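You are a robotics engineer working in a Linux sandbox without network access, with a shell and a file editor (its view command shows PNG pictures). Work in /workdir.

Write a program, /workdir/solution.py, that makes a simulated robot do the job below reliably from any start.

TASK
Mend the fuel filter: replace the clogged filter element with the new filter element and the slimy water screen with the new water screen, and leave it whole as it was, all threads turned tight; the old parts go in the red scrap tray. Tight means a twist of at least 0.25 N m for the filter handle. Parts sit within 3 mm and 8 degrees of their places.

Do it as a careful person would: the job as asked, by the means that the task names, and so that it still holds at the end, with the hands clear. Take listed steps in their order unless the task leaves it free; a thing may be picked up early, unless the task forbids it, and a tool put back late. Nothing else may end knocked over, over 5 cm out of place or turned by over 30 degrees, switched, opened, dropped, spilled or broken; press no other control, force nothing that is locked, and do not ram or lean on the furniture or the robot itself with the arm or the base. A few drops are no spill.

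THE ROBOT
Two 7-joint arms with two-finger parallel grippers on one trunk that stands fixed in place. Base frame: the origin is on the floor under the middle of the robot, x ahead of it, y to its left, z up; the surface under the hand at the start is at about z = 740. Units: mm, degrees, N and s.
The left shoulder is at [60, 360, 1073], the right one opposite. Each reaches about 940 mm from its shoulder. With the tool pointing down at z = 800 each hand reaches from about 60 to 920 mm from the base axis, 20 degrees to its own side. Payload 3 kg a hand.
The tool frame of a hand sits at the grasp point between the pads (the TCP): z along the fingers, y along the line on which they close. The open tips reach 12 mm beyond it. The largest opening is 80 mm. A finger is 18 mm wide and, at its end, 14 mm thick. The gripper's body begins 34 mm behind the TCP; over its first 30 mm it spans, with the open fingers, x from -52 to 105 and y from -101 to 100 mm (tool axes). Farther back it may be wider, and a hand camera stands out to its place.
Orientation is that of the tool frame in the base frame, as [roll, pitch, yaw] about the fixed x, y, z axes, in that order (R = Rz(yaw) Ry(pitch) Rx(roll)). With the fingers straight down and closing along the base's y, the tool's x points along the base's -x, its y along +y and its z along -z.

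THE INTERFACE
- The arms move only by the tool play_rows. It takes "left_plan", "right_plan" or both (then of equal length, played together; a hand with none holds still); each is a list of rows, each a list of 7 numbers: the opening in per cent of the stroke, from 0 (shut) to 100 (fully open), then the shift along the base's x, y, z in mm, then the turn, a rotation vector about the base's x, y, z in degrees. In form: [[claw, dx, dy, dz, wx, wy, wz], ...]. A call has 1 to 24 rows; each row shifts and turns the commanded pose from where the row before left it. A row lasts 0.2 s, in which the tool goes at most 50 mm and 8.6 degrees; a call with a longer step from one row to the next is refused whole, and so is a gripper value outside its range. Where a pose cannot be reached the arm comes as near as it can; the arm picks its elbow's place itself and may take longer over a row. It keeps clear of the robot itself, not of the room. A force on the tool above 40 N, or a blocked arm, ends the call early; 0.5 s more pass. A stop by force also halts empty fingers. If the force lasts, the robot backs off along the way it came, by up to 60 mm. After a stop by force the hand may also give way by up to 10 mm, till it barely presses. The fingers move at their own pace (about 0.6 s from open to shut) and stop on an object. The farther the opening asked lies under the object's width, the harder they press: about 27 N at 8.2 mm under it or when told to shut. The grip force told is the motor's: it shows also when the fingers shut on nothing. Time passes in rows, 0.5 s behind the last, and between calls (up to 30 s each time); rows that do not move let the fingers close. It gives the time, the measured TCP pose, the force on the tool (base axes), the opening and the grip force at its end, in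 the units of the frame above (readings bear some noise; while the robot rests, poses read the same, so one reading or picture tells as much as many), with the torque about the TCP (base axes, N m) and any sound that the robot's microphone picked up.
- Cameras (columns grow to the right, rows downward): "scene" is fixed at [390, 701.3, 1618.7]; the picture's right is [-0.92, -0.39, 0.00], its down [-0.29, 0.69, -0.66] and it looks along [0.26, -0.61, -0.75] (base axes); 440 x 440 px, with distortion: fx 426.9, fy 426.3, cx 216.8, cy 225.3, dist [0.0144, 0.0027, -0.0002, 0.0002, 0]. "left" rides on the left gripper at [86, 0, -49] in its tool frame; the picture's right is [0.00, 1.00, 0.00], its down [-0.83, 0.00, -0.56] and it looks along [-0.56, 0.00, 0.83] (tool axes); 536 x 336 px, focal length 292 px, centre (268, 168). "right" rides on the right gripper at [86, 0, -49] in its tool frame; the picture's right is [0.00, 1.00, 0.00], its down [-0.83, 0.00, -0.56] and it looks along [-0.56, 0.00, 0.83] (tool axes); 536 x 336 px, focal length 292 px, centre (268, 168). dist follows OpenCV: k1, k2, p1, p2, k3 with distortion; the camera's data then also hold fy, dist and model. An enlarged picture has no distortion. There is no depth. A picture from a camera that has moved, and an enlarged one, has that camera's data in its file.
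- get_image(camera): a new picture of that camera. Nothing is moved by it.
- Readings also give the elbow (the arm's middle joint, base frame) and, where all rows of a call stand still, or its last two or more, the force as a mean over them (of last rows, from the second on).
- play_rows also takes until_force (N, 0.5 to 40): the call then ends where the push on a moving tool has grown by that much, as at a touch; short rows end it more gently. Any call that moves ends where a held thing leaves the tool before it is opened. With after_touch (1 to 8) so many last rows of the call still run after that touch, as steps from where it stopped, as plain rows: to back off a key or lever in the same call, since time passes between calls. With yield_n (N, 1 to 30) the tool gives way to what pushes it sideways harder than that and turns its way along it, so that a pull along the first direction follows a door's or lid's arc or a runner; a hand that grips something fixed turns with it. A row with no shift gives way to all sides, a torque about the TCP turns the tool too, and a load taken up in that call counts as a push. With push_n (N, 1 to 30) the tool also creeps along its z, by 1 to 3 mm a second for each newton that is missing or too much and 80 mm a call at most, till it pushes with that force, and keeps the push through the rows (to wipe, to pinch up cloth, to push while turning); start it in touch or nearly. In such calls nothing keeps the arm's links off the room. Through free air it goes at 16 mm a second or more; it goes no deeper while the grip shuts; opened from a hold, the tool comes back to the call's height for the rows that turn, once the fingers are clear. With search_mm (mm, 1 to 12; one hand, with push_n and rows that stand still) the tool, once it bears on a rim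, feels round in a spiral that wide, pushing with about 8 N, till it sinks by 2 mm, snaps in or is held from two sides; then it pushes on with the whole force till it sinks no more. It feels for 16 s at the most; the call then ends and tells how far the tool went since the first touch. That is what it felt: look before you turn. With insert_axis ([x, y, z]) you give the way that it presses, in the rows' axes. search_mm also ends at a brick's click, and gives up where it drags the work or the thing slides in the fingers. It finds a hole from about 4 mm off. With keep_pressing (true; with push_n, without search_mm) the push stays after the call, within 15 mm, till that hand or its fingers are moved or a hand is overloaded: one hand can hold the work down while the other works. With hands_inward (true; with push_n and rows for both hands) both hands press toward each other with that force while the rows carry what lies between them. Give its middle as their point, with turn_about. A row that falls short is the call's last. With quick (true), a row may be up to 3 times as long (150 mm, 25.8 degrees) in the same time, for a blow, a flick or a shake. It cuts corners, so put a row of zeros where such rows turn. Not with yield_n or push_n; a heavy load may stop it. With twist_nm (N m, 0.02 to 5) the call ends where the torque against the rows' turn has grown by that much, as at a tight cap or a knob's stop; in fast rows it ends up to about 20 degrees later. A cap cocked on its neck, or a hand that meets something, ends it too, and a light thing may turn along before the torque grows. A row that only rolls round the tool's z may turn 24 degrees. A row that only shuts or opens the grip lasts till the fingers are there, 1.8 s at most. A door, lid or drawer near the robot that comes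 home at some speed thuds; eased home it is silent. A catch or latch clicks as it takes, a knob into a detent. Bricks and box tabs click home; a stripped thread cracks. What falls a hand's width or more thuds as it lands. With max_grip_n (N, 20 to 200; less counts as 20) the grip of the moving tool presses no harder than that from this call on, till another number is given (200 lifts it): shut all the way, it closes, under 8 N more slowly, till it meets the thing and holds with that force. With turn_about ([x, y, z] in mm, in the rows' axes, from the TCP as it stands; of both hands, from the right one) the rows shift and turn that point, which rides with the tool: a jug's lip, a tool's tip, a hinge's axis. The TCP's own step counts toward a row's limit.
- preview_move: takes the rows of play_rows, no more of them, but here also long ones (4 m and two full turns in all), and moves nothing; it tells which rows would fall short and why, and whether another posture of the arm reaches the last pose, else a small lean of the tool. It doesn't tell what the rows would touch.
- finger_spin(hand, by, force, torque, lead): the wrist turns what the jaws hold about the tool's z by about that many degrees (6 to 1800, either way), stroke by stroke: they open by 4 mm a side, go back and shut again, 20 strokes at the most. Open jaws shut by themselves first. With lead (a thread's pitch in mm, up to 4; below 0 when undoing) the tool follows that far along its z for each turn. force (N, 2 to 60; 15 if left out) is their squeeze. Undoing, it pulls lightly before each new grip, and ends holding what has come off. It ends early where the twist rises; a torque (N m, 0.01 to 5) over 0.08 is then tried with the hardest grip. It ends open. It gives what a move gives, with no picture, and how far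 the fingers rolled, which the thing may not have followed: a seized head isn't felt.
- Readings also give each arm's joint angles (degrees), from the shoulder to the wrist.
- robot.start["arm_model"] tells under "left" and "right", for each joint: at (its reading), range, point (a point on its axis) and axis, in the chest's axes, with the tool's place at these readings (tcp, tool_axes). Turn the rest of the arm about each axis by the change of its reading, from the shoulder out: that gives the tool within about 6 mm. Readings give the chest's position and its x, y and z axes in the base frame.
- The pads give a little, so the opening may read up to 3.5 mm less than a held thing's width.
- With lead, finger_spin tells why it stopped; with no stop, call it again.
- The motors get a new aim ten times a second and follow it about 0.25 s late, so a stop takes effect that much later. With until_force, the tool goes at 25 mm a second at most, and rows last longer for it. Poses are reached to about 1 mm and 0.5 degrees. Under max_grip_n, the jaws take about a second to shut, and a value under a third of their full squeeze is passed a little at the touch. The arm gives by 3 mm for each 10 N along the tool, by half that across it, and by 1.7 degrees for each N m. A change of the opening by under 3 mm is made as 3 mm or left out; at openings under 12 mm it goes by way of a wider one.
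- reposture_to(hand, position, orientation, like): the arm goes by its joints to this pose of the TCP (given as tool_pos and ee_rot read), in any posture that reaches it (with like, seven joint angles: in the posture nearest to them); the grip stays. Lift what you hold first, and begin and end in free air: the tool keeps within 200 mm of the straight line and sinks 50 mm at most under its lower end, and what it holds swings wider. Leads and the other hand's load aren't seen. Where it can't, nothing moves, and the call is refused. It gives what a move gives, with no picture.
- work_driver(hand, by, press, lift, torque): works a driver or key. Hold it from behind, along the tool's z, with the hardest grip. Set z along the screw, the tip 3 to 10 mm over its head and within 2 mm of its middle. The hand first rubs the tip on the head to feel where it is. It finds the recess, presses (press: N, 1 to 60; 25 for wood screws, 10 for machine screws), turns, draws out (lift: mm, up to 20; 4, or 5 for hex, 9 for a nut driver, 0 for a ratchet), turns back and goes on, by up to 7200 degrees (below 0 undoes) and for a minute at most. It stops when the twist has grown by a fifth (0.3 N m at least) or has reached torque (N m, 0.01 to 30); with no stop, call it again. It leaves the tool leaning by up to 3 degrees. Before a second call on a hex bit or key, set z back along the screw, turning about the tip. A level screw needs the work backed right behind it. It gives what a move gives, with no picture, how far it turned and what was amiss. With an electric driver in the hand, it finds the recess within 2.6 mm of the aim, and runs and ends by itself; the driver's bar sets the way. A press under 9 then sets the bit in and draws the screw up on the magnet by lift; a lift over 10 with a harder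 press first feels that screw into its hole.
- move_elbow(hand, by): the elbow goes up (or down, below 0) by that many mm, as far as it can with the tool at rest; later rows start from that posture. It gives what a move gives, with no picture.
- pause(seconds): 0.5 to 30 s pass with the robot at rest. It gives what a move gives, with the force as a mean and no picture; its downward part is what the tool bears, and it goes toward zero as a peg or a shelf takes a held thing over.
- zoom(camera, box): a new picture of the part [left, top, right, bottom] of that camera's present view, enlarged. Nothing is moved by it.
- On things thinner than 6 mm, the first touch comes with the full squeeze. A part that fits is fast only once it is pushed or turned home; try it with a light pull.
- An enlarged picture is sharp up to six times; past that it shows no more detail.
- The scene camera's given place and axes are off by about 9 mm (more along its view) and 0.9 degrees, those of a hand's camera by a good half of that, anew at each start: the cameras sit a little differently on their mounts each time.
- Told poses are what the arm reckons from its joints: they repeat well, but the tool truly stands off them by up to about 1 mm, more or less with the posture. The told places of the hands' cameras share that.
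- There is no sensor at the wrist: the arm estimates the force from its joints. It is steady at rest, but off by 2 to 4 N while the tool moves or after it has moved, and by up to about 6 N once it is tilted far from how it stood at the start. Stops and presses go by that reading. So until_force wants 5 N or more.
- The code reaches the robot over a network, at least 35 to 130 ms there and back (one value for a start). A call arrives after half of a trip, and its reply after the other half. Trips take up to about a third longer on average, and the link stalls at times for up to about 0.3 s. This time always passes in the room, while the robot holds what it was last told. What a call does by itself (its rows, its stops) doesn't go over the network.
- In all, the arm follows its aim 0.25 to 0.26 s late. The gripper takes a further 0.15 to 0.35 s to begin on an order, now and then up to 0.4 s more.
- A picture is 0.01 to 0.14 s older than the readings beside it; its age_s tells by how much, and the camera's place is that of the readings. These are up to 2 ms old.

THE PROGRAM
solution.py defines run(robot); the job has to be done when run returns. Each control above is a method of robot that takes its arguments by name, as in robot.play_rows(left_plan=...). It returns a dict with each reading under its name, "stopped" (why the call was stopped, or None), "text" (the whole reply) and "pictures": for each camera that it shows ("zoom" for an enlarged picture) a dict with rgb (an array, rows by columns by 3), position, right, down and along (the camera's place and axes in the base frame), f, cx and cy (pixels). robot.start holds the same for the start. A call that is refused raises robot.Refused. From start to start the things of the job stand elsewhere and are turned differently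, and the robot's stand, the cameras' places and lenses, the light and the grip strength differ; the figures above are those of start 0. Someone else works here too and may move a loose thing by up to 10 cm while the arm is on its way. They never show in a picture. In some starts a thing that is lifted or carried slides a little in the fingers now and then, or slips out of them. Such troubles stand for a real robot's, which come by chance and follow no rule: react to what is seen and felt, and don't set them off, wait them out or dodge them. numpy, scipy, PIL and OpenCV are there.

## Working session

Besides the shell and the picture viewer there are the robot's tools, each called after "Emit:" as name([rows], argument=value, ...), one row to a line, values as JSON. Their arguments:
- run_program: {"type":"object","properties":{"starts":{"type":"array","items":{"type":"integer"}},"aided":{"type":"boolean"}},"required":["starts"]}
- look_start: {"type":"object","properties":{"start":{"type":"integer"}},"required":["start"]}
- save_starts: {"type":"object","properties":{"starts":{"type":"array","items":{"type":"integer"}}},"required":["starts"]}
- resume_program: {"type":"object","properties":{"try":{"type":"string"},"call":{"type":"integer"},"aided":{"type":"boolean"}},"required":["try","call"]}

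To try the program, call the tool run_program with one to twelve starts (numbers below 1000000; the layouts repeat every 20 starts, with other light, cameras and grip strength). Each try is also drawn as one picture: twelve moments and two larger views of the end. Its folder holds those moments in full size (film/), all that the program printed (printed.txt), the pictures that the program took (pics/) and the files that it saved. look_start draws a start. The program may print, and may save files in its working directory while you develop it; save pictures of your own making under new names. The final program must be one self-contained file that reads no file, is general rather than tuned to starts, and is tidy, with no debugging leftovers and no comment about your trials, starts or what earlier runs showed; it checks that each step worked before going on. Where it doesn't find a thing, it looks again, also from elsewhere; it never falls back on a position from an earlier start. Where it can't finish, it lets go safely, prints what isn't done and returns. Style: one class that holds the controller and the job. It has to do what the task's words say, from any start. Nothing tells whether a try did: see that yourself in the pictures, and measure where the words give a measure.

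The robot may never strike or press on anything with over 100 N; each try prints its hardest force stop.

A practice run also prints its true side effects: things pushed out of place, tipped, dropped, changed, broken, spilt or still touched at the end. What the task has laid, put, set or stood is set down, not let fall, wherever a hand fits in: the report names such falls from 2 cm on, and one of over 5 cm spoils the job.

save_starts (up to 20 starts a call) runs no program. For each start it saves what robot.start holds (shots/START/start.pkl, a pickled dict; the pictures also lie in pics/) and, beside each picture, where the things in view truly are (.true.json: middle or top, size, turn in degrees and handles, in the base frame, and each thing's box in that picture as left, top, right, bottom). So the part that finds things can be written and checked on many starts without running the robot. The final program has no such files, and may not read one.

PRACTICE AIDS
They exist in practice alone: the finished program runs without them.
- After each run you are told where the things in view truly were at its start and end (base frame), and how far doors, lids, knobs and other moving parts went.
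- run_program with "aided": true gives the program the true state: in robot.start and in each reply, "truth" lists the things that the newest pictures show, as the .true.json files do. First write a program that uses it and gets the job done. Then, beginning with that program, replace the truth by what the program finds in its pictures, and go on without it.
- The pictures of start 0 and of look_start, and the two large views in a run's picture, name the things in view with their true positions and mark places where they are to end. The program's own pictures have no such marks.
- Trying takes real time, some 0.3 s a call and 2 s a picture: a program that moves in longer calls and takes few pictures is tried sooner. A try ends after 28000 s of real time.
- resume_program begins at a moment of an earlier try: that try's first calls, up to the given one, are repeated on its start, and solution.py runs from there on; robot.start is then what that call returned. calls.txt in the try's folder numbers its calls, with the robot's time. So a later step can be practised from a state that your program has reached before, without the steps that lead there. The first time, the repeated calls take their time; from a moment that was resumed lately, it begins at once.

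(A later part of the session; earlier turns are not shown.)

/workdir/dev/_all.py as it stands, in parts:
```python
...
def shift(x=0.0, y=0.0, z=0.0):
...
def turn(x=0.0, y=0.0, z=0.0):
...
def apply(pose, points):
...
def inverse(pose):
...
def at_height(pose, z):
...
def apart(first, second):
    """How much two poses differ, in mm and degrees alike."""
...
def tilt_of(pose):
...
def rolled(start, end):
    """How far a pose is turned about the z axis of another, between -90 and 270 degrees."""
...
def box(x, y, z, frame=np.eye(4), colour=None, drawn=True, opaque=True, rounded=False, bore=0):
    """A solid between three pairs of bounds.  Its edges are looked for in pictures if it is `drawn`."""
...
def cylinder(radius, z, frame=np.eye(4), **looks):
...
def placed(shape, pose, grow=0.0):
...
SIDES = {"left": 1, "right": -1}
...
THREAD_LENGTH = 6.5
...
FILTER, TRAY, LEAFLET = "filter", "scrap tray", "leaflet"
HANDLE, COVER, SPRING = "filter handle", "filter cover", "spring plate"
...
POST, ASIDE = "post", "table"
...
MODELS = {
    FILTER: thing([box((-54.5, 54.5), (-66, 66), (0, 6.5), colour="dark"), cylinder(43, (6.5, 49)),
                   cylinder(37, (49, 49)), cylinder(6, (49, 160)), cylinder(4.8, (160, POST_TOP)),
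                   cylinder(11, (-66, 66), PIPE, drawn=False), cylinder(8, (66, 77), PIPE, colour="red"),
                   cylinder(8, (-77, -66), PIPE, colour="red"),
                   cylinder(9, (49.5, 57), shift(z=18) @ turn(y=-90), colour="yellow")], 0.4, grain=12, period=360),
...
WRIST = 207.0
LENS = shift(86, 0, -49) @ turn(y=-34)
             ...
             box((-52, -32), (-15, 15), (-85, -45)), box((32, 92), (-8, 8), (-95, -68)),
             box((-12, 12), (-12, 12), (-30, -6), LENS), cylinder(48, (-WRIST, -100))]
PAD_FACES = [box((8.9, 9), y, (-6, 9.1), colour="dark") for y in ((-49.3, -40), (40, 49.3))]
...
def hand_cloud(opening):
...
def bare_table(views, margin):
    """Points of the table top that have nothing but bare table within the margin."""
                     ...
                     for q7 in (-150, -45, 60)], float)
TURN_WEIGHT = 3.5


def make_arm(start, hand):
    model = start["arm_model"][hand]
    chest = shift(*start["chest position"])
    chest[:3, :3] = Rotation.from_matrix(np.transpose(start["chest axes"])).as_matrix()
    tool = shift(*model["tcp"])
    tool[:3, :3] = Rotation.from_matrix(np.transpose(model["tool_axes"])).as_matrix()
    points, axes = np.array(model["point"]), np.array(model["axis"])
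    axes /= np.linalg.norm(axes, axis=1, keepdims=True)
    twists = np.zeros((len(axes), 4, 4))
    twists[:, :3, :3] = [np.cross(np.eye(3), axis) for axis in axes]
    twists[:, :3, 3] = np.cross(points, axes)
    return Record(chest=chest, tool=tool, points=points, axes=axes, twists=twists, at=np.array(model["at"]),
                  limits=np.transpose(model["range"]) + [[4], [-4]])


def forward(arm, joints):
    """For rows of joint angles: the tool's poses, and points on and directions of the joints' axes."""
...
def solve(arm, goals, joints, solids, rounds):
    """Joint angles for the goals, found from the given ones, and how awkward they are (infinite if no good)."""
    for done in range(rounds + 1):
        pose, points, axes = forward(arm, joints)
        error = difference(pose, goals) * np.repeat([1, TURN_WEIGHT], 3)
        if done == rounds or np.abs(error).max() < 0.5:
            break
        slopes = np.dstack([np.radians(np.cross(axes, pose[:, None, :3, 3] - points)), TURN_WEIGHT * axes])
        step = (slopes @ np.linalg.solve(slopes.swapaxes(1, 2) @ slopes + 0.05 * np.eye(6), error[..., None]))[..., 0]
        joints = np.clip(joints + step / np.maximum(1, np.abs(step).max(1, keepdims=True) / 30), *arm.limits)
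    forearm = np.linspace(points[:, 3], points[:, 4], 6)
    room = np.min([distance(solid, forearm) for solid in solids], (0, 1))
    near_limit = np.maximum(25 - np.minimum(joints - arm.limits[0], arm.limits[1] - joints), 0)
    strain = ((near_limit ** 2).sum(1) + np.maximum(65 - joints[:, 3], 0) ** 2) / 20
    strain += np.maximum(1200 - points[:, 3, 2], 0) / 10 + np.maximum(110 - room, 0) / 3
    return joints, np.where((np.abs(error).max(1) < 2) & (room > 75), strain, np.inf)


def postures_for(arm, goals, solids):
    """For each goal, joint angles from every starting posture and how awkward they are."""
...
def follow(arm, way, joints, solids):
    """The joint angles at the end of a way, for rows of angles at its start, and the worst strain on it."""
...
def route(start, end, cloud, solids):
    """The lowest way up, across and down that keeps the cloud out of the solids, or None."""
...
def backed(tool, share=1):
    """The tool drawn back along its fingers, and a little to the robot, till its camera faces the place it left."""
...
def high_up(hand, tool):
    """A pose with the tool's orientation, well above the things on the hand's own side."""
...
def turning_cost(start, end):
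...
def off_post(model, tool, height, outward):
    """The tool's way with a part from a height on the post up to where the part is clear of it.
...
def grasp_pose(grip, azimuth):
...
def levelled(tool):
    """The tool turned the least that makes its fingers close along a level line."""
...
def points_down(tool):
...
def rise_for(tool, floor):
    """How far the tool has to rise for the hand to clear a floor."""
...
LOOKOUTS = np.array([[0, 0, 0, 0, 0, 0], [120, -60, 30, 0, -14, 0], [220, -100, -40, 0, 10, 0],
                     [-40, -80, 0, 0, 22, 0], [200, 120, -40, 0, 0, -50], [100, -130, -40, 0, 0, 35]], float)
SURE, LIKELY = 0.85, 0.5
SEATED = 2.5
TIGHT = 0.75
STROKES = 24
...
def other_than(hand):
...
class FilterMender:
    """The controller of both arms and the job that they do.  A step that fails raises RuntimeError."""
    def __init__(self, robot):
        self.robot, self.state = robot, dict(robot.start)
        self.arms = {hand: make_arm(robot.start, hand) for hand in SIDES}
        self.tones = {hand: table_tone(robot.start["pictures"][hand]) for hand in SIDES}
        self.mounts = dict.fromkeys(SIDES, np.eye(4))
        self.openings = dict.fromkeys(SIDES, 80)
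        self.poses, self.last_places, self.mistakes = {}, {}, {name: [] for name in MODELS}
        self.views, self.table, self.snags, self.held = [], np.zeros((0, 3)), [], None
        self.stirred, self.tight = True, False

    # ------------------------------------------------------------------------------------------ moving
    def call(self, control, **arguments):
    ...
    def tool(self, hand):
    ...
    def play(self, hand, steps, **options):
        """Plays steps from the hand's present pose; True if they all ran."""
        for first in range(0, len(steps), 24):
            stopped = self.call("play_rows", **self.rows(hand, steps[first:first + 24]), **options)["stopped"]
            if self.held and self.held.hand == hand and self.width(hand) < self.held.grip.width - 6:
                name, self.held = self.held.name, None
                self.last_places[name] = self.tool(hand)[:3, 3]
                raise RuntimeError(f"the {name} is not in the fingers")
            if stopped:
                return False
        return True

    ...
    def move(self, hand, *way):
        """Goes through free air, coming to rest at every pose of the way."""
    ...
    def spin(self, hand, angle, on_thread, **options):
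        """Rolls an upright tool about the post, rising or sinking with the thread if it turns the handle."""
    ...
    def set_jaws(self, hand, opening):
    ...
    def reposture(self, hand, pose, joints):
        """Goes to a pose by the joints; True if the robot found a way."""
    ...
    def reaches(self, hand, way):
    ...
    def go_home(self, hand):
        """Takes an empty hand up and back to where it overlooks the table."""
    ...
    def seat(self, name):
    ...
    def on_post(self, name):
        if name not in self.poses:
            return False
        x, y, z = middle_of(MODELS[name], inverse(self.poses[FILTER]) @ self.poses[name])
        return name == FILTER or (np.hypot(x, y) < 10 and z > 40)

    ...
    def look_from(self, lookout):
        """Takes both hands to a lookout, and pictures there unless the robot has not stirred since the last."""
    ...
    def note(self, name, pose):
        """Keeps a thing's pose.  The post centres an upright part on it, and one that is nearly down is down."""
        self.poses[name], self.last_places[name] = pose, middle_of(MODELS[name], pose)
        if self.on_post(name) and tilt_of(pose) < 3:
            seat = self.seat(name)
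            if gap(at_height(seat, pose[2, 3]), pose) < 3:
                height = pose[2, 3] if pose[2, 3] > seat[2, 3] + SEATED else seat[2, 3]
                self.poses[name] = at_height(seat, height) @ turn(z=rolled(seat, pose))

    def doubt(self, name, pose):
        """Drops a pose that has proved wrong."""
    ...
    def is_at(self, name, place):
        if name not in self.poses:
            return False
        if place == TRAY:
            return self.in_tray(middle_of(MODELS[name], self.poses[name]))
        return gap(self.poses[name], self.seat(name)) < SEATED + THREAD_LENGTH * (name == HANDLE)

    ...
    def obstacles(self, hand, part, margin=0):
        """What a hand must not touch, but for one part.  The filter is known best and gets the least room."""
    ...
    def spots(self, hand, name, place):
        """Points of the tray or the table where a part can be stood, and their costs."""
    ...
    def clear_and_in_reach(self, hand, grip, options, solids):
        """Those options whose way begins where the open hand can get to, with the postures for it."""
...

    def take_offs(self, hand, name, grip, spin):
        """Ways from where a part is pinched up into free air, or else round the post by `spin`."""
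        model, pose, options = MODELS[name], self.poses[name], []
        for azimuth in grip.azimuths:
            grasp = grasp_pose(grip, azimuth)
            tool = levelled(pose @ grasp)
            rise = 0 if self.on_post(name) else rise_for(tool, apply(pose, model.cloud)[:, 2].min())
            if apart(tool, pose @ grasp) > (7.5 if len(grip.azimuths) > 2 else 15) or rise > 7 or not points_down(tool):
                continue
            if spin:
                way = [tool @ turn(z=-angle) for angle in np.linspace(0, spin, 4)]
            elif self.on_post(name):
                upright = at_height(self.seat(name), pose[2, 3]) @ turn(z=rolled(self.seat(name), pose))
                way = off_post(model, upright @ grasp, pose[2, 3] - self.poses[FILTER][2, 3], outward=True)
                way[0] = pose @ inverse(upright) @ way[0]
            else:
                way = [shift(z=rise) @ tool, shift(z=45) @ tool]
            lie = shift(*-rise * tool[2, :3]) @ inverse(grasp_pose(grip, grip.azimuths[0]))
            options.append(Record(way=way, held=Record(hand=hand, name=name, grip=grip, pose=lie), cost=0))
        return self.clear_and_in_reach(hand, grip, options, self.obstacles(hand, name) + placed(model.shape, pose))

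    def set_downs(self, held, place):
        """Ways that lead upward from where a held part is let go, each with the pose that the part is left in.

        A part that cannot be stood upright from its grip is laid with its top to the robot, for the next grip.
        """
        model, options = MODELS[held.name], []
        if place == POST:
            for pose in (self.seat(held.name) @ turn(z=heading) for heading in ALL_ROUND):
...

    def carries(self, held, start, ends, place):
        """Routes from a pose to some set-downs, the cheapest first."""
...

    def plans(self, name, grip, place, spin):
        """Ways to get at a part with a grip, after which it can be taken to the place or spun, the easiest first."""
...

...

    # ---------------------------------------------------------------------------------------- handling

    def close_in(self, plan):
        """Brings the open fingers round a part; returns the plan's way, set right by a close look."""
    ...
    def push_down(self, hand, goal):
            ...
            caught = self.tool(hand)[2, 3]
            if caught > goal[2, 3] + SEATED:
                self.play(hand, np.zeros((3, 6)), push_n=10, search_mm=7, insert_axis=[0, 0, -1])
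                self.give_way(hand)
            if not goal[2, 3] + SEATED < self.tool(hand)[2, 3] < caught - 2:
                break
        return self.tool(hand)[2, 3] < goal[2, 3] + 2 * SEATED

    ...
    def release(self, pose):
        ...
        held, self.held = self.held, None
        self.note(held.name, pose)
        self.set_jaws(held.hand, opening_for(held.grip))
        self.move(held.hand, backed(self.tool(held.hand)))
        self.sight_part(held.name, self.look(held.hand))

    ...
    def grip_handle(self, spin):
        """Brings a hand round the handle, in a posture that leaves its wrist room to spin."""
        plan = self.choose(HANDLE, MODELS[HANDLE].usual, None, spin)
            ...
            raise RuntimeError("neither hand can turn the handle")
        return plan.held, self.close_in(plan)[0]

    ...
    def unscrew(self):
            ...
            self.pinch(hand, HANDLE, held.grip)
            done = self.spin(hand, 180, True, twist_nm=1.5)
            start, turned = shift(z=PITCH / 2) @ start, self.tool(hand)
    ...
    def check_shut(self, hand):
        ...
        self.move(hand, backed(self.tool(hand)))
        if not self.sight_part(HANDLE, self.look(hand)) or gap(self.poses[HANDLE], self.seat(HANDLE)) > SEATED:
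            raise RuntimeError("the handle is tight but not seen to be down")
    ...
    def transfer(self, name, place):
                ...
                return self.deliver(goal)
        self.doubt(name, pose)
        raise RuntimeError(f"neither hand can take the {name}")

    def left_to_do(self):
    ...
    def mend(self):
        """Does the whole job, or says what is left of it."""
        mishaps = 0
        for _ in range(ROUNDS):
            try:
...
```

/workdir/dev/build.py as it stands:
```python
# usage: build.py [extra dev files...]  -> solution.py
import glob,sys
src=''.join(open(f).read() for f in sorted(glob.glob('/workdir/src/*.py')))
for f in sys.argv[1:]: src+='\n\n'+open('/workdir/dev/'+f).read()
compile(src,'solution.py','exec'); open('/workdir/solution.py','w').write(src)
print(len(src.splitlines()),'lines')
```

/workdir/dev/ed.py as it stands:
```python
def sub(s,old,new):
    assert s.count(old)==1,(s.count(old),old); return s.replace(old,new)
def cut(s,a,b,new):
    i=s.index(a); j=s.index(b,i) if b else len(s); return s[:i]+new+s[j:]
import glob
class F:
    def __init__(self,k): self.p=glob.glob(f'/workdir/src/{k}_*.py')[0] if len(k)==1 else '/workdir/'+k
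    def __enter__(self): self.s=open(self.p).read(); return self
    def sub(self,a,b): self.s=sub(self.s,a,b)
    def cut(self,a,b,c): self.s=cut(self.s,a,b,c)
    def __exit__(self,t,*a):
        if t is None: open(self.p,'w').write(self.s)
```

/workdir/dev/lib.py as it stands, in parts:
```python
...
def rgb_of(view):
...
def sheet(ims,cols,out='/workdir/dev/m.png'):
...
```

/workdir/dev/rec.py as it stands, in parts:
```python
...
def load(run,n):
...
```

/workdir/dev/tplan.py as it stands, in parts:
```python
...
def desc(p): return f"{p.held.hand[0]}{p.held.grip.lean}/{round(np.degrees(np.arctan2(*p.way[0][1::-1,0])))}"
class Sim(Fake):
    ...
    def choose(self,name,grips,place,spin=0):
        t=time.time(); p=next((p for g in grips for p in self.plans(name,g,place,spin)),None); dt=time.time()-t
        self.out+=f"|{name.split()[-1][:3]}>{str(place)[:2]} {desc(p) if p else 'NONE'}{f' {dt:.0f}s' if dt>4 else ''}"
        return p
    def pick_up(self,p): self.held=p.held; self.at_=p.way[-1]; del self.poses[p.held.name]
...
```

```bash
cd /workdir; export OMP_NUM_THREADS=1 OPENBLAS_NUM_THREADS=1; cp -r src dev/src_v4; python dev/build.py; ls runs/022_start69 | head -20; ls runs/022_start69/film; grep -n -B12 -A6 "outside" runs/022_start69/log.txt | cut -c1-220 | head -70; grep -n -i "outside" runs/022_start69/printed.txt runs/022_start70/printed.txt
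python - <<'E'
import pickle,numpy as np
st=pickle.load(open('shots/0/start.pkl','rb'))
for h in ('left','right'):
    m=st['arm_model'][h]
    for k,v in m.items(): print(h,k,v)
E
```

```text
1555 lines
calls.txt
film
film.png
log.txt
pics
printed.txt
solution.py
v001.pkl
v002.pkl
v003.pkl
v004.pkl
v005.pkl
v006.pkl
v007.pkl
v008.pkl
v009.pkl
v010.pkl
v011.pkl
v012.pkl
v013.pkl
00_0s.png
01_49s.png
02_97s.png
03_123s.png
04_173s.png
05_249s.png
06_347s.png
07_484s.png
08_668s.png
09_781s.png
10_917s.png
11_1018s.png
111-  rec v140 new filter element n=1 s=0.09 at [ 958.4 -381.5  768. ] err [ 200.4 -164.5   -0.    -0. ]
112-  rec v142 new filter element n=2 s=0.20 at [ 754.1 -226.6  768. ] err [-3.9 -9.6 -0.  -0. ]
113-  rec v146 new filter element n=2 s=0.15 at [740.  -88.8 833.4] err [-18.  128.2  65.4 -89.9]
114-  rec v148 new filter element n=2 s=0.11 at [737.4 -89.5 833.3] err [-20.6 127.5  65.3 -83.1]
115-  rec v150 new filter element n=2 s=1.02 at [ 759.3 -215.   767.9] err [ 1.3  2.  -0.1  0. ]
116-[386] t=580 plan new filter element -> post cpu=0.1 None
117-[388] t=583 plan new filter element -> table cpu=1.0 ('right', 90, 138, [30.0, -37.0, -16.0, 140.0, -10.0, 76.0, 60.0], array([450. ,  30. , 777.5]))
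118-  rec v153 new filter element n=1 s=1.04 at [ 758.2 -216.   766.4] err [ 0.2  1.  -1.6  0.8]
119-  pinch new filter element 54.4 40.1 [0.9, -0.3, -0.7]
120-   [402] t=606 right z=[450.1, 30.9, 773.4] F=[-3.2, 0.0, -0.7] Tz=-0.29 w=54.4 {'until_force': 7} stopped in row 22 (right hand): the force on the tool changed by as mu 
121-  release new filter element [450.1  30.9 773.4] [-3.2, 0.0, -0.7]
122-   [404] t=609 right z=[484.4, -5.7, 794.7] F=[-1.5, -1.7, -1.0] Tz=-0.49 w=77.3 {} stopped in row 2 (right hand): the arm was blocked (hand on something  
123:MISHAP RuntimeError: the right hand was stopped: stopped in row 2 (right hand): the arm was blocked (hand on something outside); the commanded pose is now the measured one [404]
124-  rec v157 clogged filter element n=2 s=0.83 at [752.1 152.9 769.9] err [ 2.1  1.9 -2.1 -0.6]
125-  rec v159 clogged filter element n=2 s=0.59 at [751.  152.1 771.8] err [ 1.   1.1 -0.2  0. ]
126-  rec v161 clogged filter element n=2 s=0.08 at [765.4 157.9 772. ] err [ 15.4   6.9  -0.  -90. ]
127-  rec v163 clogged filter element n=2 s=0.90 at [462.1  24.7 767.8] err [-287.9 -126.3   -4.2  -90. ]
128-  rec v165 clogged filter element n=2 s=0.13 at [774.5 104.3 771.9] err [ 24.5 -46.7  -0.1   0. ]
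129-  rec v167 new filter element n=2 s=1.28 at [461.9  24.5 767.9] err [   0.9    0.5   -0.1 -180. ]
runs/022_start69/printed.txt:4:Mishap: the right hand was stopped: stopped in row 2 (right hand): the arm was blocked (hand on something outside); the commanded pose is now the measured one.
runs/022_start70/printed.txt:3:Mishap: the left hand was stopped: stopped in row 1 (left hand): the arm was blocked (forearm on something outside); the commanded pose is now the measured one.
runs/022_start70/printed.txt:4:Mishap: the left hand was stopped: stopped in row 1 (left hand): the arm was blocked (forearm on something outside); the commanded pose is now the measured one.
runs/022_start70/printed.txt:5:Mishap: the left hand was stopped: stopped in row 1 (left hand): the arm was blocked (forearm on something outside); the commanded pose is now the measured one.
runs/022_start70/printed.txt:6:Mishap: the left hand was stopped: stopped in row 1 (left hand): the arm was blocked (forearm on something outside); the commanded pose is now the measured one.
runs/022_start70/printed.txt:7:Mishap: the left hand was stopped: stopped in row 1 (left hand): the arm was blocked (forearm on something outside); the commanded pose is now the measured one.
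left at [5.8, -26.86, 8.12, 130.69, 4.05, 75.85, 12.22]
left range [[-164.0, 164.0], [-99.0, 99.0], [-164.0, 164.0], [6.0, 174.0], [-164.0, 164.0], [-33.0, 179.0], [-209.0, 119.0]]
left point [[60.0, 360.0, 0.0], [60.0, 360.0, 0.0], [-82.1, 374.4, 281.9], [-10.7, 355.5, 318.8], [371.8, 267.6, 305.6], [371.8, 267.6, 305.6], [458.0, 248.7, 198.8]]
left axis [[0.0, 0.0, -1.0], [0.1011, 0.9949, 0.0], [0.4495, -0.0457, -0.8921], [0.2255, 0.9722, 0.0638], [-0.9485, 0.2041, 0.2424], [0.2092, 0.9779, -0.0047], [-0.001, 0.005, 1.0]]
left slides [False, False, False, False, False, False, False]
left tcp [458.1, 248.2, 98.8]
left tool_axes [[-1.0, -0.0026, -0.001], [-0.0026, 1.0, -0.005], [0.001, -0.005, -1.0]]
right at [9.09, -15.41, 8.48, 127.04, 2.43, 68.22, 16.29]
right range [[-164.0, 164.0], [-99.0, 99.0], [-164.0, 164.0], [6.0, 174.0], [-164.0, 164.0], [-33.0, 179.0], [-209.0, 119.0]]
right point [[60.0, -360.0, 0.0], [60.0, -360.0, 0.0], [-22.9, -373.3, 304.6], [52.9, -348.8, 326.3], [423.4, -236.4, 260.4], [423.4, -236.4, 260.4], [507.8, -211.6, 153.4]]
right axis [[0.0, 0.0, 1.0], [-0.158, 0.9874, 0.0], [-0.2623, -0.042, 0.9641], [-0.2966, 0.9542, -0.0392], [0.891, 0.2617, -0.371], [-0.2818, 0.9595, 0.0002], [-0.0001, 0.0001, -1.0]]
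right slides [False, False, False, False, False, False, False]
right tcp [507.8, -211.5, 53.4]
right tool_axes [[-1.0, -0.0013, 0.0001], [-0.0013, 1.0, 0.0001], [-0.0001, 0.0001, -1.0]]
```

```bash
cd /workdir; export OMP_NUM_THREADS=1 OPENBLAS_NUM_THREADS=1; python - <<'E'
import cv2,glob
from PIL import Image
for f in sorted(glob.glob('runs/022_start70/film/*.png'))[:2]: print(f,Image.open(f).size)
fs=sorted(glob.glob('runs/022_start70/film/*.png')); print(fs)
E
cat runs/022_start70/printed.txt | cut -c1-200; sed -n 395,408p runs/022_start69/calls.txt | cut -c1-300
```

```text
runs/022_start70/film/00_0s.png (640, 400)
runs/022_start70/film/01_36s.png (640, 400)
['runs/022_start70/film/00_0s.png', 'runs/022_start70/film/01_36s.png', 'runs/022_start70/film/02_57s.png', 'runs/022_start70/film/03_91s.png', 'runs/022_start70/film/04_109s.png', 'runs/022_start70/film/05_138s.png', 'runs/022_start70/film/06_163s.png', 'runs/022_start70/film/07_206s.png', 'runs/022_start70/film/08_248s.png', 'runs/022_start70/film/09_310s.png', 'runs/022_start70/film/10_369s.png', 'runs/022_start70/film/11_445s.png']
Mishap: the filter handle is not in the fingers.
Mishap: the clogged filter element is not in the fingers.
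Mishap: the left hand was stopped: stopped in row 1 (left hand): the arm was blocked (forearm on something outside); the commanded pose is now the measured one.
Mishap: the left hand was stopped: stopped in row 1 (left hand): the arm was blocked (forearm on something outside); the commanded pose is now the measured one.
Mishap: the left hand was stopped: stopped in row 1 (left hand): the arm was blocked (forearm on something outside); the commanded pose is now the measured one.
Mishap: the left hand was stopped: stopped in row 1 (left hand): the arm was blocked (forearm on something outside); the commanded pose is now the measured one.
Mishap: the left hand was stopped: stopped in row 1 (left hand): the arm was blocked (forearm on something outside); the commanded pose is now the measured one.
Not done: take the slimy water screen to the scrap tray; take the new water screen to the post; take the new filter element to the post; take the spring plate to the post; take the filter cover to the
395 592.2 s play_rows
396 593.3 s play_rows
397 594.3 s play_rows
398 594.8 s preview_move
399 596.2 s play_rows
400 599.5 s play_rows
401 600.9 s play_rows
402 606.1 s play_rows
403 607.2 s play_rows
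404 609.2 s play_rows
405 610.0 s play_rows
406 613.1 s play_rows
407 613.9 s play_rows
408 616.1 s reposture_to
```

View /workdir/runs/022_start70/film.png

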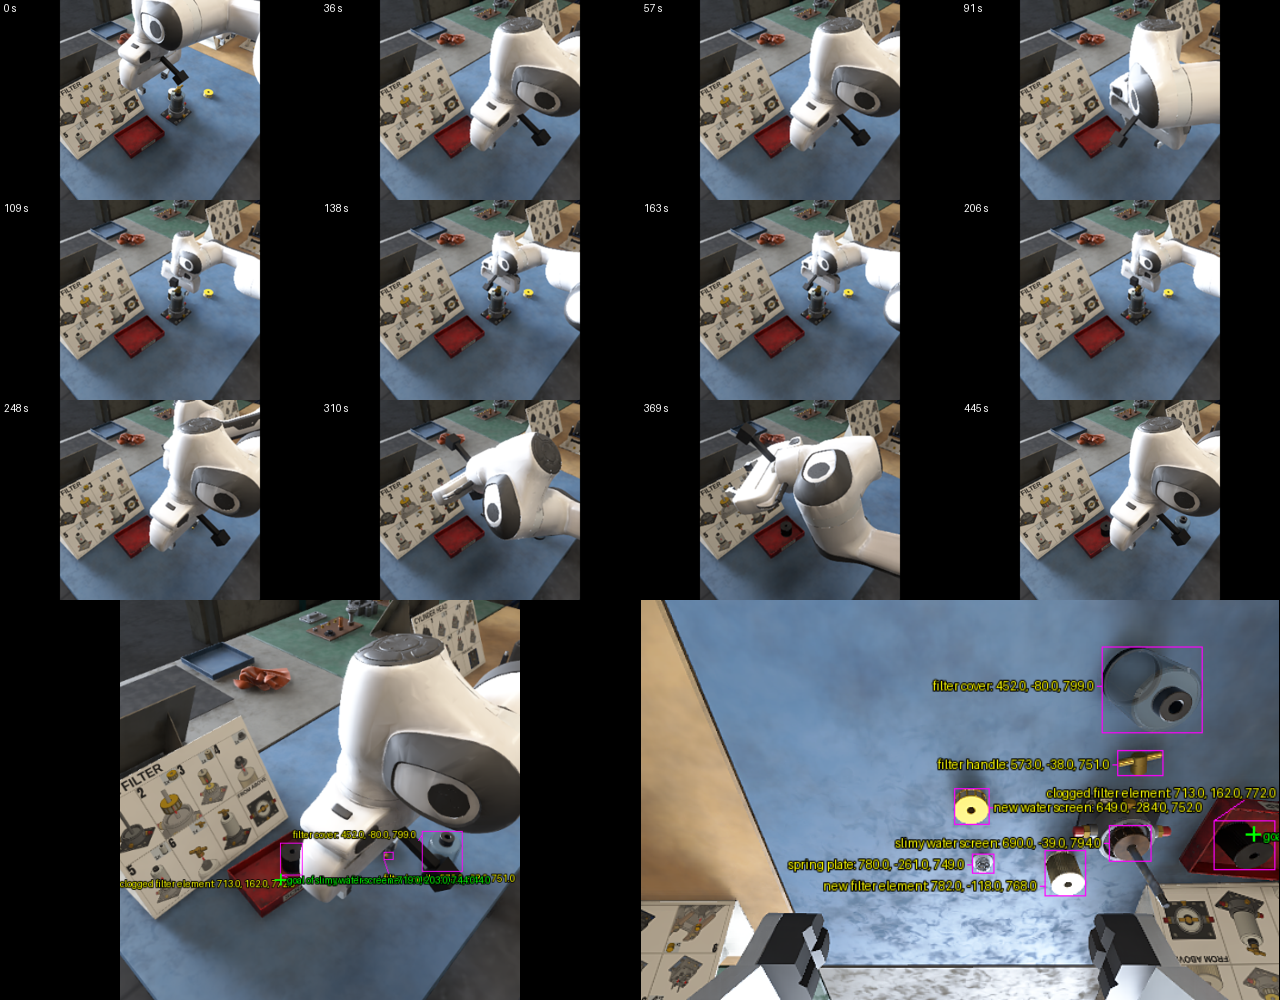

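```bash
cd /workdir; export OMP_NUM_THREADS=1 OPENBLAS_NUM_THREADS=1; cat > dev/wrist.py <<'E'
import pickle
def run(robot):
    m = FilterMender(robot); out = []
    def snap():
        p = m.call('get_image', camera='scene')['pictures']['scene']
        out.append(dict(pic=p, state={a: b for a, b in m.state.items() if a not in ('pictures', 'text')}))
    for hand in SIDES: m.go_home(hand)
    arm = m.arms
    for hand, away in (('left', 'right'), ('right', 'left')):
        s = SIDES[hand]
        if hand == 'right':
            m.go_home('left'); m.move('left', shift(-120, 250, -150) @ m.tool('left'))
        for pos, az, lean, like in (((600, 150, 1050), 0, 0, None), ((650, 100, 1050), -40, 70, [-1, -28, -1, 135, -80, 27, -92]), ((650, 100, 1050), 60, 70, None), ((650, 100, 1050), 0, 70, None)):
            pos = np.array(pos) - [0, 120 * (hand == 'right'), 0]
            T = shift(*pos) @ turn(z=az * s + 180) @ turn(y=lean) @ turn(x=180)
            J, st = postures_for(arm[hand], [T], [box((0, 1500), (-900, 900), (0, 741))])
            j = J[0][st[0].argmin()]
            print(hand, pos, az, lean, st[0].min(), j.round(), m.reposture(hand, T, j))
            snap()
    pickle.dump(out, open('wrist.pkl', 'wb'))
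E
python dev/build.py wrist.py
```

```text
1577 lines
```

Emit:
run_program(starts=[20], aided=true)

```text
start 20: the program ran to its end; ended at 49 s after 21 calls; force stops 0; side effects: none; picture: runs/023_start20/film.png
truly, at the start (base frame, mm): new water screen middle [546.0, -2.0, 752.0], turned 167.0 degrees; new filter element middle [927.0, -230.0, 768.0], turned 175.0 degrees; spring plate middle [740.0, 10.0, 871.0], turned -90.0 degrees; filter cover middle [740.0, 10.0, 841.0], turned -90.0 degrees; filter handle middle [740.0, 10.0, 915.0], turned -90.0 degrees; clogged filter element middle [740.0, 10.0, 834.0], turned -90.0 degrees; slimy water screen middle [740.0, 10.0, 794.0], turned -90.0 degrees; red scrap tray top [646.0, 285.0, 744.0], turned -57.0 degrees
truly, at the end (base frame, mm): new water screen middle [546.0, -2.0, 752.0], turned 167.0 degrees; new filter element middle [927.0, -230.0, 768.0], turned 175.0 degrees; spring plate middle [740.0, 10.0, 871.0], turned -90.0 degrees; filter cover middle [740.0, 10.0, 841.0], turned -90.0 degrees; filter handle middle [740.0, 10.0, 915.0], turned -90.0 degrees; clogged filter element middle [740.0, 10.0, 834.0], turned -90.0 degrees; slimy water screen middle [740.0, 10.0, 794.0], turned -90.0 degrees; red scrap tray top [646.0, 285.0, 744.0], turned -57.0 degrees; scrap tray middle [646.0, 285.0, 757.0], turned -57.0 degrees
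left [ 600  150 1050] 0 0 0.0 [ -4.   7.  26. 113.  -4.  60.  24.] True
left [ 650  100 1050] -40 70 0.6625744710719662 [  60.    9.  -38.  124.  139.   28. -143.] True
left [ 650  100 1050] 60 70 7.4215088859952685 [ 96.  56. -74. 102. -20.  60. 102.] True
left [ 650  100 1050] 0 70 31.25 [ 92.  40. -64. 133.  30. -29.  19.] True
right [ 600   30 1050] 0 0 0.0 [ 11.  24.  30.  92. -13.  67.  43.] True
right [ 650  -20 1050] -40 70 6.717908274427479 [  70.   17.  -41.  116.  147.   24. -142.] True
right [ 650  -20 1050] 60 70 5.9808761271187585 [ 91.  61. -69.  86. -16.  71. 101.] True
right [ 650  -20 1050] 0 70 7.515122288243065 [102.  56. -76. 127.  11. -16.  51.] True
```

```bash
cd /workdir; export OMP_NUM_THREADS=1 OPENBLAS_NUM_THREADS=1; cat > dev/t.py <<'E'
exec(open('/workdir/dev/rec.py').read())
out=pickle.load(open('runs/023_start20/wrist.pkl','rb')); ims=[]
for k,o in enumerate(out):
    st,p=o['state'],o['pic']; h='left' if k<4 else 'right'
    arm=make_arm(st|pickle.load(open('shots/0/start.pkl','rb')),h)
    T,P,A=forward(arm,np.array([st[h+'_joint angles']]))
    cam=shift(*p['position']); cam[:3,:3]=np.c_[p['right'],p['down'],p['along']]
    S=1.4; im=cv2.resize(p['rgb'][...,::-1],None,fx=S,fy=S,interpolation=cv2.INTER_CUBIC).copy()
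    def ball(x,r,c):
        l=(x-cam[:3,3])@cam[:3,:3]; q=(np.array([p['cx'],p['cy']])+p['f']*l[:2]/l[2])*S
        cv2.circle(im,(int(q[0]),int(q[1])),int(r*p['f']/l[2]*S),c,1)
    W=P[0,4]; a=A[0,5]
    ball(W,55,(0,255,0)); ball(W+75*a,55,(0,0,255)); ball(W-75*a,55,(255,0,0))
    ball(apply(T[0],np.array([[0,0,-245.]]))[0],48,(0,255,255)); ball(apply(T[0],np.array([[-60,0,-125.]]))[0],30,(255,0,255))
    ims.append(im)
sheet(ims,4)
im=cv2.imread('dev/m.png'); cv2.imwrite('dev/m.png',cv2.resize(im,None,fx=.75,fy=.75,interpolation=cv2.INTER_AREA))
E
python dev/t.py
```

```text
(no output)
```

View /workdir/dev/m.png

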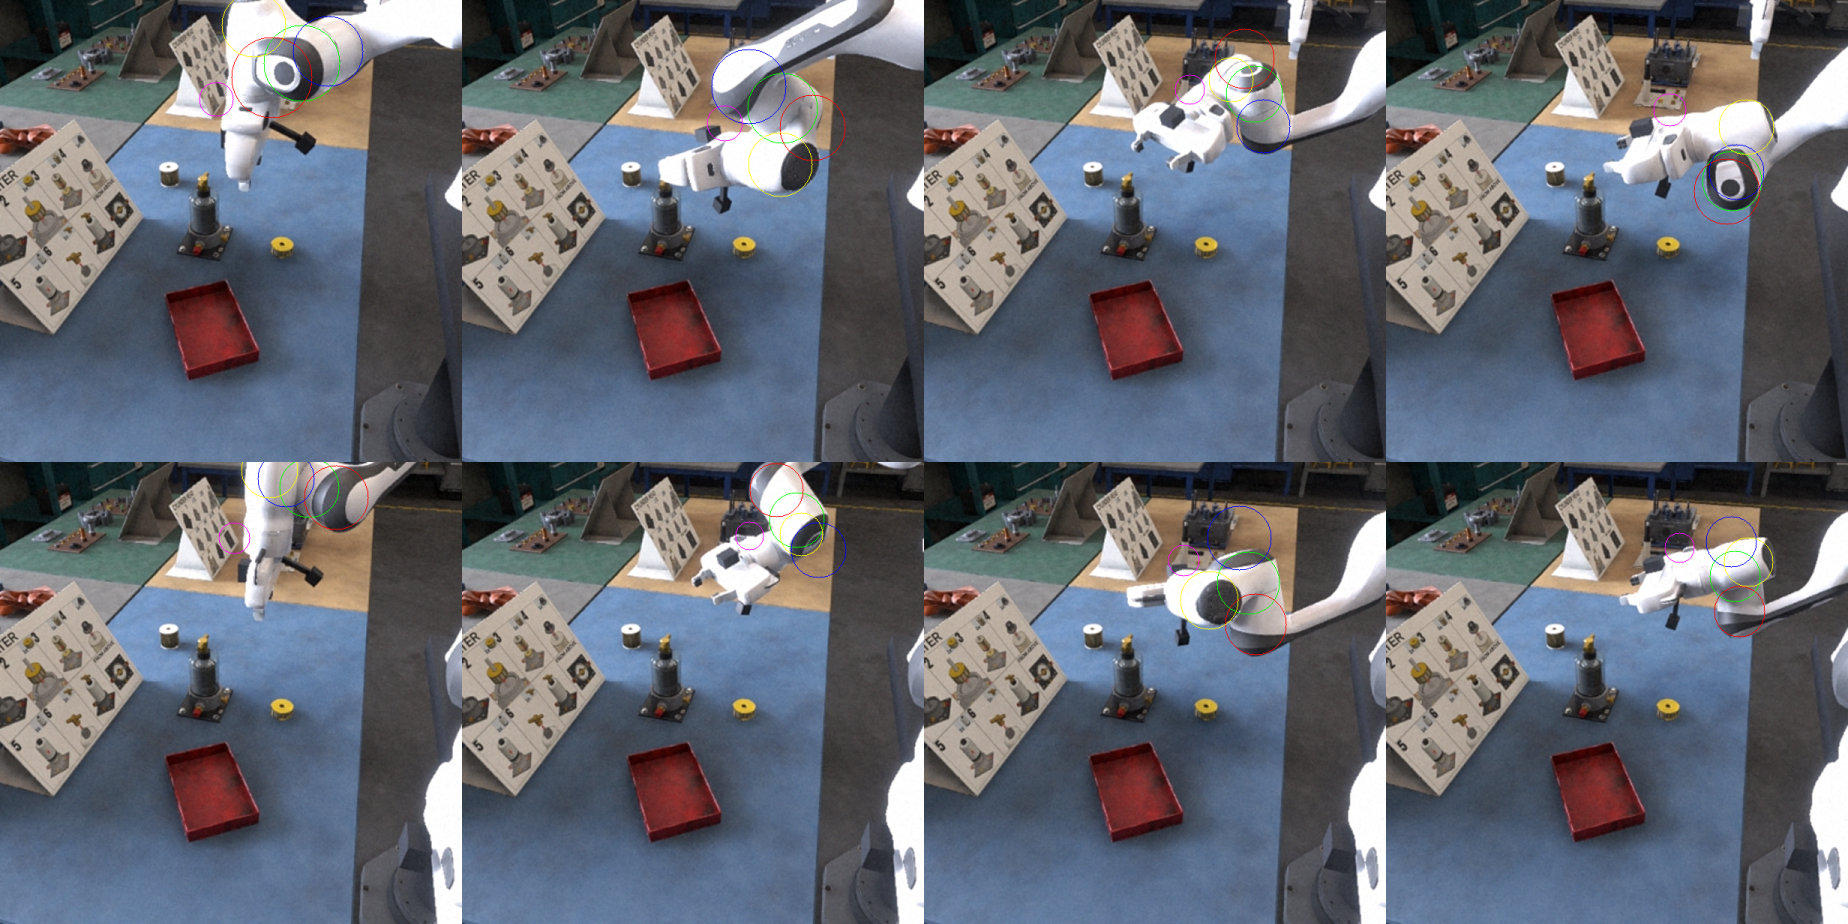

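```bash
cd /workdir; export OMP_NUM_THREADS=1 OPENBLAS_NUM_THREADS=1; python - <<'E'
exec(open('dev/ed.py').read())
with F('b') as f:
    f.sub("""             box((-12, 12), (-12, 12), (-30, -6), LENS), cylinder(48, (-WRIST, -100))]""",
"""             box((-12, 12), (-12, 12), (-30, -6), LENS), box((-28, 28), (-90, 90), (-150, -100)),
             cylinder(48, (-WRIST - 82, -100))]""")
with F('d') as f:
    f.sub("""TURN_WEIGHT = 3.5
""","""TURN_WEIGHT = 3.5
ELBOW_BEND = 36
COMFORT = 30
""")
    f.sub("""    return Record(chest=chest, tool=tool, points=points, axes=axes, twists=twists, at=np.array(model["at"]),
                  limits=np.transpose(model["range"]) + [[4], [-4]])
""","""    limits = np.transpose(model["range"]) + [[4], [-4]]
    limits[0, 3] = ELBOW_BEND
    return Record(chest=chest, tool=tool, points=points, axes=axes, twists=twists, at=np.array(model["at"]),
                  limits=limits, bulge=-70 * SIDES[hand])
""")
    f.sub("""    forearm = np.linspace(points[:, 3], points[:, 4], 6)
""","""    forearm = np.linspace(points[:, 3], points[:, 4], 6)
    forearm = np.vstack([forearm, forearm[-2:] + arm.bulge * axes[:, 5]])
""")
    f.sub("""    strain = ((near_limit ** 2).sum(1) + np.maximum(65 - joints[:, 3], 0) ** 2) / 20
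    strain += np.maximum(1200 - points[:, 3, 2], 0) / 10 + np.maximum(110 - room, 0) / 3
    return joints, np.where((np.abs(error).max(1) < 2) & (room > 75), strain, np.inf)
""","""    strain = (near_limit ** 2).sum(1) / 20 + np.maximum(1200 - points[:, 3, 2], 0) / 10 + np.maximum(110 - room, 0) / 2
    return joints, np.where((np.abs(error).max(1) < 2) & (room > 70), strain, np.inf)
""")
with F('e') as f:
    f.sub("""SEATED = 2.5
""","""SEEN_DOWN, FELT_DOWN = 3.5, 2.5
""")
    f.sub("""        self.views, self.table, self.snags, self.held = [], np.zeros((0, 3)), [], None
        self.stirred, self.tight = True, False
""","""        self.views, self.table, self.snags, self.attempts = [], np.zeros((0, 3)), [], []
        self.held, self.fallen, self.stirred, self.tight = None, set(), True, False
""")
    f.sub("""                self.last_places[name] = self.tool(hand)[:3, 3]
                raise""","""                self.last_places[name] = self.tool(hand)[:3, 3]
                self.fallen.add(name)
                raise""")
    f.sub("seat[2, 3] + SEATED else","seat[2, 3] + SEEN_DOWN else")
    f.sub("< SEATED + THREAD_LENGTH","< SEEN_DOWN + THREAD_LENGTH")
    f.sub("""        if name not in self.poses:
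            return False
        if place == TRAY:""","""        if name not in self.poses or name in self.fallen:
            return False
        if place == TRAY:""")
    f.sub("if caught > goal[2, 3] + SEATED:","if caught > goal[2, 3] + FELT_DOWN:")
    f.sub("if not goal[2, 3] + SEATED <","if not goal[2, 3] + FELT_DOWN <")
    f.sub("goal[2, 3] + 2 * SEATED","goal[2, 3] + 2 * FELT_DOWN")
    f.sub("self.seat(HANDLE)) > SEATED:","self.seat(HANDLE)) > SEEN_DOWN:")
    f.cut("    def take_offs(","    def set_downs(",'''    def take_offs(self, hand, name, grip, spin):
        """Ways from where a part is pinched up into free air, or else to the start of a `spin` and through it.

        A way costs more if one like it has just gone wrong.
        """
        model, pose, options = MODELS[name], self.poses[name], []
        for azimuth in grip.azimuths:
            grasp = grasp_pose(grip, azimuth)
            tool = levelled(pose @ grasp)
            rise = 0 if self.on_post(name) else rise_for(tool, apply(pose, model.cloud)[:, 2].min())
            if apart(tool, pose @ grasp) > (7.5 if len(grip.azimuths) > 2 else 15) or rise > 7 or not points_down(tool):
                continue
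            if spin:
                ways = [[tool] + [tool @ turn(z=spin * (lead - share) / 3) for share in range(4)] for lead in range(3)]
            elif self.on_post(name):
                upright = at_height(self.seat(name), pose[2, 3]) @ turn(z=rolled(self.seat(name), pose))
                way = off_post(model, upright @ grasp, pose[2, 3] - self.poses[FILTER][2, 3], outward=True)
                ways = [[pose @ inverse(upright) @ way[0]] + way[1:]]
            else:
                ways = [[shift(z=rise) @ tool, shift(z=45) @ tool]]
            lie = shift(*-rise * tool[2, :3]) @ inverse(grasp_pose(grip, grip.azimuths[0]))
            cost = COMFORT * sum(apart(ways[0][0], attempt) < 25 for attempt in self.attempts)
            options += [Record(way=way, held=Record(hand=hand, name=name, grip=grip, pose=lie), cost=cost + index)
                        for index, way in enumerate(ways)]
        return self.clear_and_in_reach(hand, grip, options, self.obstacles(hand, name) + placed(model.shape, pose))

''')
    f.cut("    def plans(","    # ---------------------------------------------------------------------------------------- handling",'''    def plans(self, name, grip, place, spin, limit):
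        """Ways to get at a part with a grip and take it to the place or spin it, the easiest first.

        None of them strains the arm up to the limit.
        """
        options = []
        for hand in SIDES:
            takes = [take for take in self.take_offs(hand, name, grip, spin) if take.cost < limit]
            ends = self.set_downs(takes[0].held, place) if takes and not spin else []
            for take in takes if ends or spin else ():
                later = min((end.cost + turning_cost(take.way[-1], end.way[-1]) for end in ends), default=0)
                options.append((take.cost + later, take, ends))
        for _, take, ends in sorted(options, key=score_of):
            hand, first = take.held.hand, take.way[0]
            approach = route(high_up(hand, first), backed(first), hand_cloud(80), self.obstacles(hand, None, 8))
            if approach is None:
                continue
            arm, solids = self.arms[hand], self.obstacles(hand, None)
            joints, coming = follow(arm, [first] + approach[::-1], take.joints, solids)
            lifted, lifting = follow(arm, take.way, take.joints, solids)
            if np.maximum(coming, lifting).min() >= limit:
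                continue
            onward = [[]] if spin else (carry.whole for carry in self.carries(take.held, take.way[-1], ends, place))
            for rest in itertools.islice(onward, 6):
                strains = np.array([coming, lifting, follow(arm, take.way[-1:] + rest, lifted, solids)[1]])
                if strains.max(0).min() < limit:
                    yield Record(held=take.held, joints=joints[strains.sum(0).argmin()], approach=approach,
                                 way=take.way, rest=rest)
                    break

    def choose(self, name, grips, place, spin=0):
        """Puts an arm into the posture for a plan that the robot's own preview bears out, an easy one if it can."""
        for limit, grip in itertools.product((COMFORT, np.inf), grips):
            for plan in itertools.islice(self.plans(name, grip, place, spin, limit), 5):
                hand, whole = plan.held.hand, plan.approach + plan.way + plan.rest
                self.go_home(other_than(hand))
                if self.reposture(hand, whole[0], plan.joints) and self.reaches(hand, whole):
                    self.attempts.append(plan.way[0])
                    return plan
        return None

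''')
    f.sub('''        """Brings a hand round the handle, in a posture that leaves its wrist room to spin."""''',
          '''        """Brings a hand round the handle; also tells from which pose its wrist has room for the whole spin."""''')
    f.sub("return plan.held, self.close_in(plan)[0]","return plan.held, self.close_in(plan)[1]")
    f.sub("done = self.spin(hand, 180, True, twist_nm=1.5)","done = self.spin(hand, 180 - rolled(self.tool(hand), start), True, twist_nm=1.5)")
    f.sub("""                mishaps = 0
            except""","""                mishaps, self.attempts = 0, []
            except""")
    f.sub("""        self.note(held.name, pose)
        self.set_jaws(held.hand""","""        self.note(held.name, pose)
        self.fallen.discard(held.name)
        self.set_jaws(held.hand""")
    f.sub("""        self.doubt(name, pose)
        raise RuntimeError(f"neither hand can take the {name}")""","""        self.doubt(name, pose)
        self.fallen.discard(name)
        raise RuntimeError(f"neither hand can take the {name}")""")
with F('dev/tplan.py') as f:
    f.sub("p=next((p for g in grips for p in self.plans(name,g,place,spin)),None); dt=time.time()-t","p,L=next(((p,L) for L in (COMFORT,np.inf) for g in grips for p in self.plans(name,g,place,spin,L)),(None,0)); dt=time.time()-t")
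    f.sub("""{desc(p) if p else 'NONE'}""","""{desc(p) if p else 'NONE'}{'*' if L>1e3 else ''}""")
E
grep -n SEATED src/*.py; time python dev/tplan.py
```

```text
20 10s |han>No l0/0 460,120|cov>ta r0/-180 520,-370|pla>ta r0/-180 460,-110|ele>sc l50/15|scr>sc l25/0|scr>po l50/-2|ele>po r50/-15|pla>po l0/60|cov>po r0/180|han>po l0/180|han>No l0/-180
21 11s |han>No l0/0 500,60|cov>ta r0/-180 540,-380|pla>ta l0/0 450,170|ele>sc l50/15|scr>sc l25/0|scr>po r50/58|ele>po l50/-71|pla>po l0/165|cov>po r0/180|han>po l0/180|han>No l0/-180
22 8s |han>No l0/0 440,10|cov>ta r0/0 780,-210|pla>ta r0/-105 450,-330|ele>sc l50/15|scr>sc l25/30|scr>po r50/-11|ele>po r50/71|pla>po r0/-105|cov>po r0/105|han>po l0/180|han>No l0/-180
23 8s |han>No l0/0 690,340|cov>ta r0/0 760,-190|pla>ta r0/165 450,-280|ele>sc l50/15|scr>sc l25/-120|scr>po l50/-116|ele>po l50/23|pla>po r0/165|cov>po r0/-135|han>po l0/180|han>No l0/-180
24 10s |han>No l0/0 640,320|cov>ta r0/0 790,-240|pla>ta r0/150 460,-390|ele>sc l50/0|scr>sc l25/15|scr>po r50/-34|ele>po r50/-64|pla>po r0/150|cov>po r0/120|han>po l0/180|han>No l0/-180
25 10s |han>No l0/0 440,10|cov>ta r0/165 510,-420|pla>ta r0/165 440,-310|ele>sc l50/15|scr>sc l25/-120|scr>po r50/-21|ele>po r50/56|pla>po r0/165|cov>po r0/-75|han>po l0/180|han>No l0/-180
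26 10s |han>No l0/0 460,-40|cov>ta r0/0 770,-280|pla>ta r0/-105 470,-390|ele>sc l50/15|scr>sc l25/0|scr>po r45/69|ele>po r50/52|pla>po r0/-105|cov>po r0/-30|han>po l0/0|han>No l0/180
27 11s |han>No l0/0 470,290|cov>ta r0/0 710,-440|pla>ta r0/165 790,-210|ele>sc l50/15|scr>sc l25/30|scr>po r45/126|ele>po r50/142|pla>po r0/165|cov>po r0/135|han>po l0/180|han>No l0/180
28 9s |han>No l0/0 450,10|cov>ta r0/0 790,-190|pla>ta r0/0 680,-280|ele>sc l50/30|scr>sc l25/0|scr>po l50/2|ele>po r50/98|pla>po r0/-150|cov>po r0/-60|han>po l0/180|han>No l0/-180
29 9s |han>No r0/180 520,-100|cov>ta r0/165 450,-220|pla>ta r0/0 480,10|ele>sc l50/-60|scr>sc l25/-15|scr>po r50/-15|ele>po r50/49|pla>po r0/-30|cov>po r0/165|han>po r0/0|han>No r0/0
30 8s |han>No l0/0 470,-30|cov>ta r0/-135 830,-300|pla>ta r0/0 450,-130|ele>sc l50/0|scr>sc l25/0|scr>po r50/-30|ele>po r50/52|pla>po l0/105|cov>po r0/-135|han>po l0/180|han>No l0/-180
31 10s |han>No l0/0 470,-30|cov>ta r0/0 520,-450|pla>ta r0/0 460,-130|ele>sc l50/15|scr>sc l25/0|scr>po r50/-6|ele>po r50/-23|pla>po l0/45|cov>po r0/-135|han>po l0/0|han>No l0/180
32 0s |han>No l0/0 !!StopIteration()
33 8s |han>No l0/0 460,60|cov>ta r0/0 780,-190|pla>ta r0/165 450,-280|ele>sc l50/30|scr>sc l25/-60|scr>po r45/71|ele>po r50/56|pla>po r0/165|cov>po r0/135|han>po l0/180|han>No l0/-180
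34 20s |han>No l0/0 550,110|cov>ta l-10/105 480,360|pla>ta l0/135 490,220|ele>sc l50/15|scr>sc l25/0|scr>po r50/62|ele>po l50/26|pla>po l0/135|cov>po l-10/105 9s|han>po l0/180|han>No l0/-180
35 9s |han>No l0/0 450,10|cov>ta r0/-30 820,-220|pla>ta r0/150 450,-330|ele>sc l50/15|scr>sc l25/-120|scr>po r50/-24|ele>po r50/60|pla>po r0/150|cov>po r0/-30|han>po l0/180|han>No l0/-180
36 9s |han>No l0/0 460,10|cov>ta r0/0 800,-220|pla>ta l0/150 740,160|ele>sc l50/15|scr>sc l25/0|scr>po r45/88|ele>po r50/49|pla>po l0/150|cov>po r0/120|han>po l0/180|han>No l0/-180
37 18s |han>No r0/180 570,-50|cov>ta r-10/180 480,-170|pla>ta r0/-150 500,-320|ele>sc l50/-45|scr>sc l25/0|scr>po r50/34|ele>po r50/49|pla>po r0/-150|cov>po r-10/180 8s|han>po r0/180|han>No r0/0
38 10s |han>No l0/0 450,20|cov>ta r0/-45 800,-170|pla>ta r0/150 450,-330|ele>sc l50/15|scr>sc l25/-120|scr>po l50/-6|ele>po r50/-34|pla>po r0/150|cov>po r0/-45|han>po l0/0|han>No l0/180
39 10s |han>No l0/0 480,-40|cov>ta r0/0 800,-320|pla>ta r0/0 450,-140|ele>sc l50/15|scr>sc l25/0|scr>po r50/-15|ele>po r50/60|pla>po l0/135|cov>po r0/135|han>po l0/180|han>No l0/-180
real	1m44.816s
user	3m18.543s
sys	0m1.880s
```

```bash
cd /workdir; export OMP_NUM_THREADS=1 OPENBLAS_NUM_THREADS=1; cat > dev/t.py <<'E'
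__name__='x'
exec(open('/workdir/dev/tplan.py').read())
m=Sim(32); m.poses=dict(P[32]); m.look_from(LOOKOUTS[0])
for n,p in m.poses.items(): print(n,p[:3,3],tilt_of(p))
p=m.choose(HANDLE,MODELS[HANDLE].usual,None,180); m.pick_up(p)
print(m.spots('left',HANDLE,ASIDE), len(bare_table(m.views,80)), len(m.set_downs(p.held,ASIDE)))
sheet([rgb_of(v)[...,::-1] for v in m.views],2)
E
python dev/t.py; cat dev/tplan.out | grep ^32
```

```text
filter [641.   10.3 740.1] 0.028571005227261907
slimy water screen [641.   10.3 782.1] 0.028571005227261907
clogged filter element [641.   10.3 806.1] 0.028571005227261907
spring plate [641.   10.3 862.1] 0.028571005227261907
filter cover [641.   10.3 782.1] 0.028571005227261907
filter handle [641.   10.3 901.1] 0.028571005227261907
leaflet [921.2 177.6 741.4] 0.007268775921544168
scrap tray [585.5 293.2 740. ] 0.0021940311641921863
new water screen [ 533.5 -138.7  740. ] 0.0024841435924840673
new filter element [ 602.9 -264.5  740. ] 0.0015212756272231088
(array([[ 770., -140.,  740.],
       [ 750., -210.,  740.],
       [ 840., -140.,  740.],
       [ 820., -210.,  740.],
       [ 700., -160.,  740.],
       [ 750., -280.,  740.]]), array([52.3, 59.9, 60.3, 66.5, 67.6, 70.6])) 1268 0
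32 1s |han>No l0/0 !!StopIteration()
```

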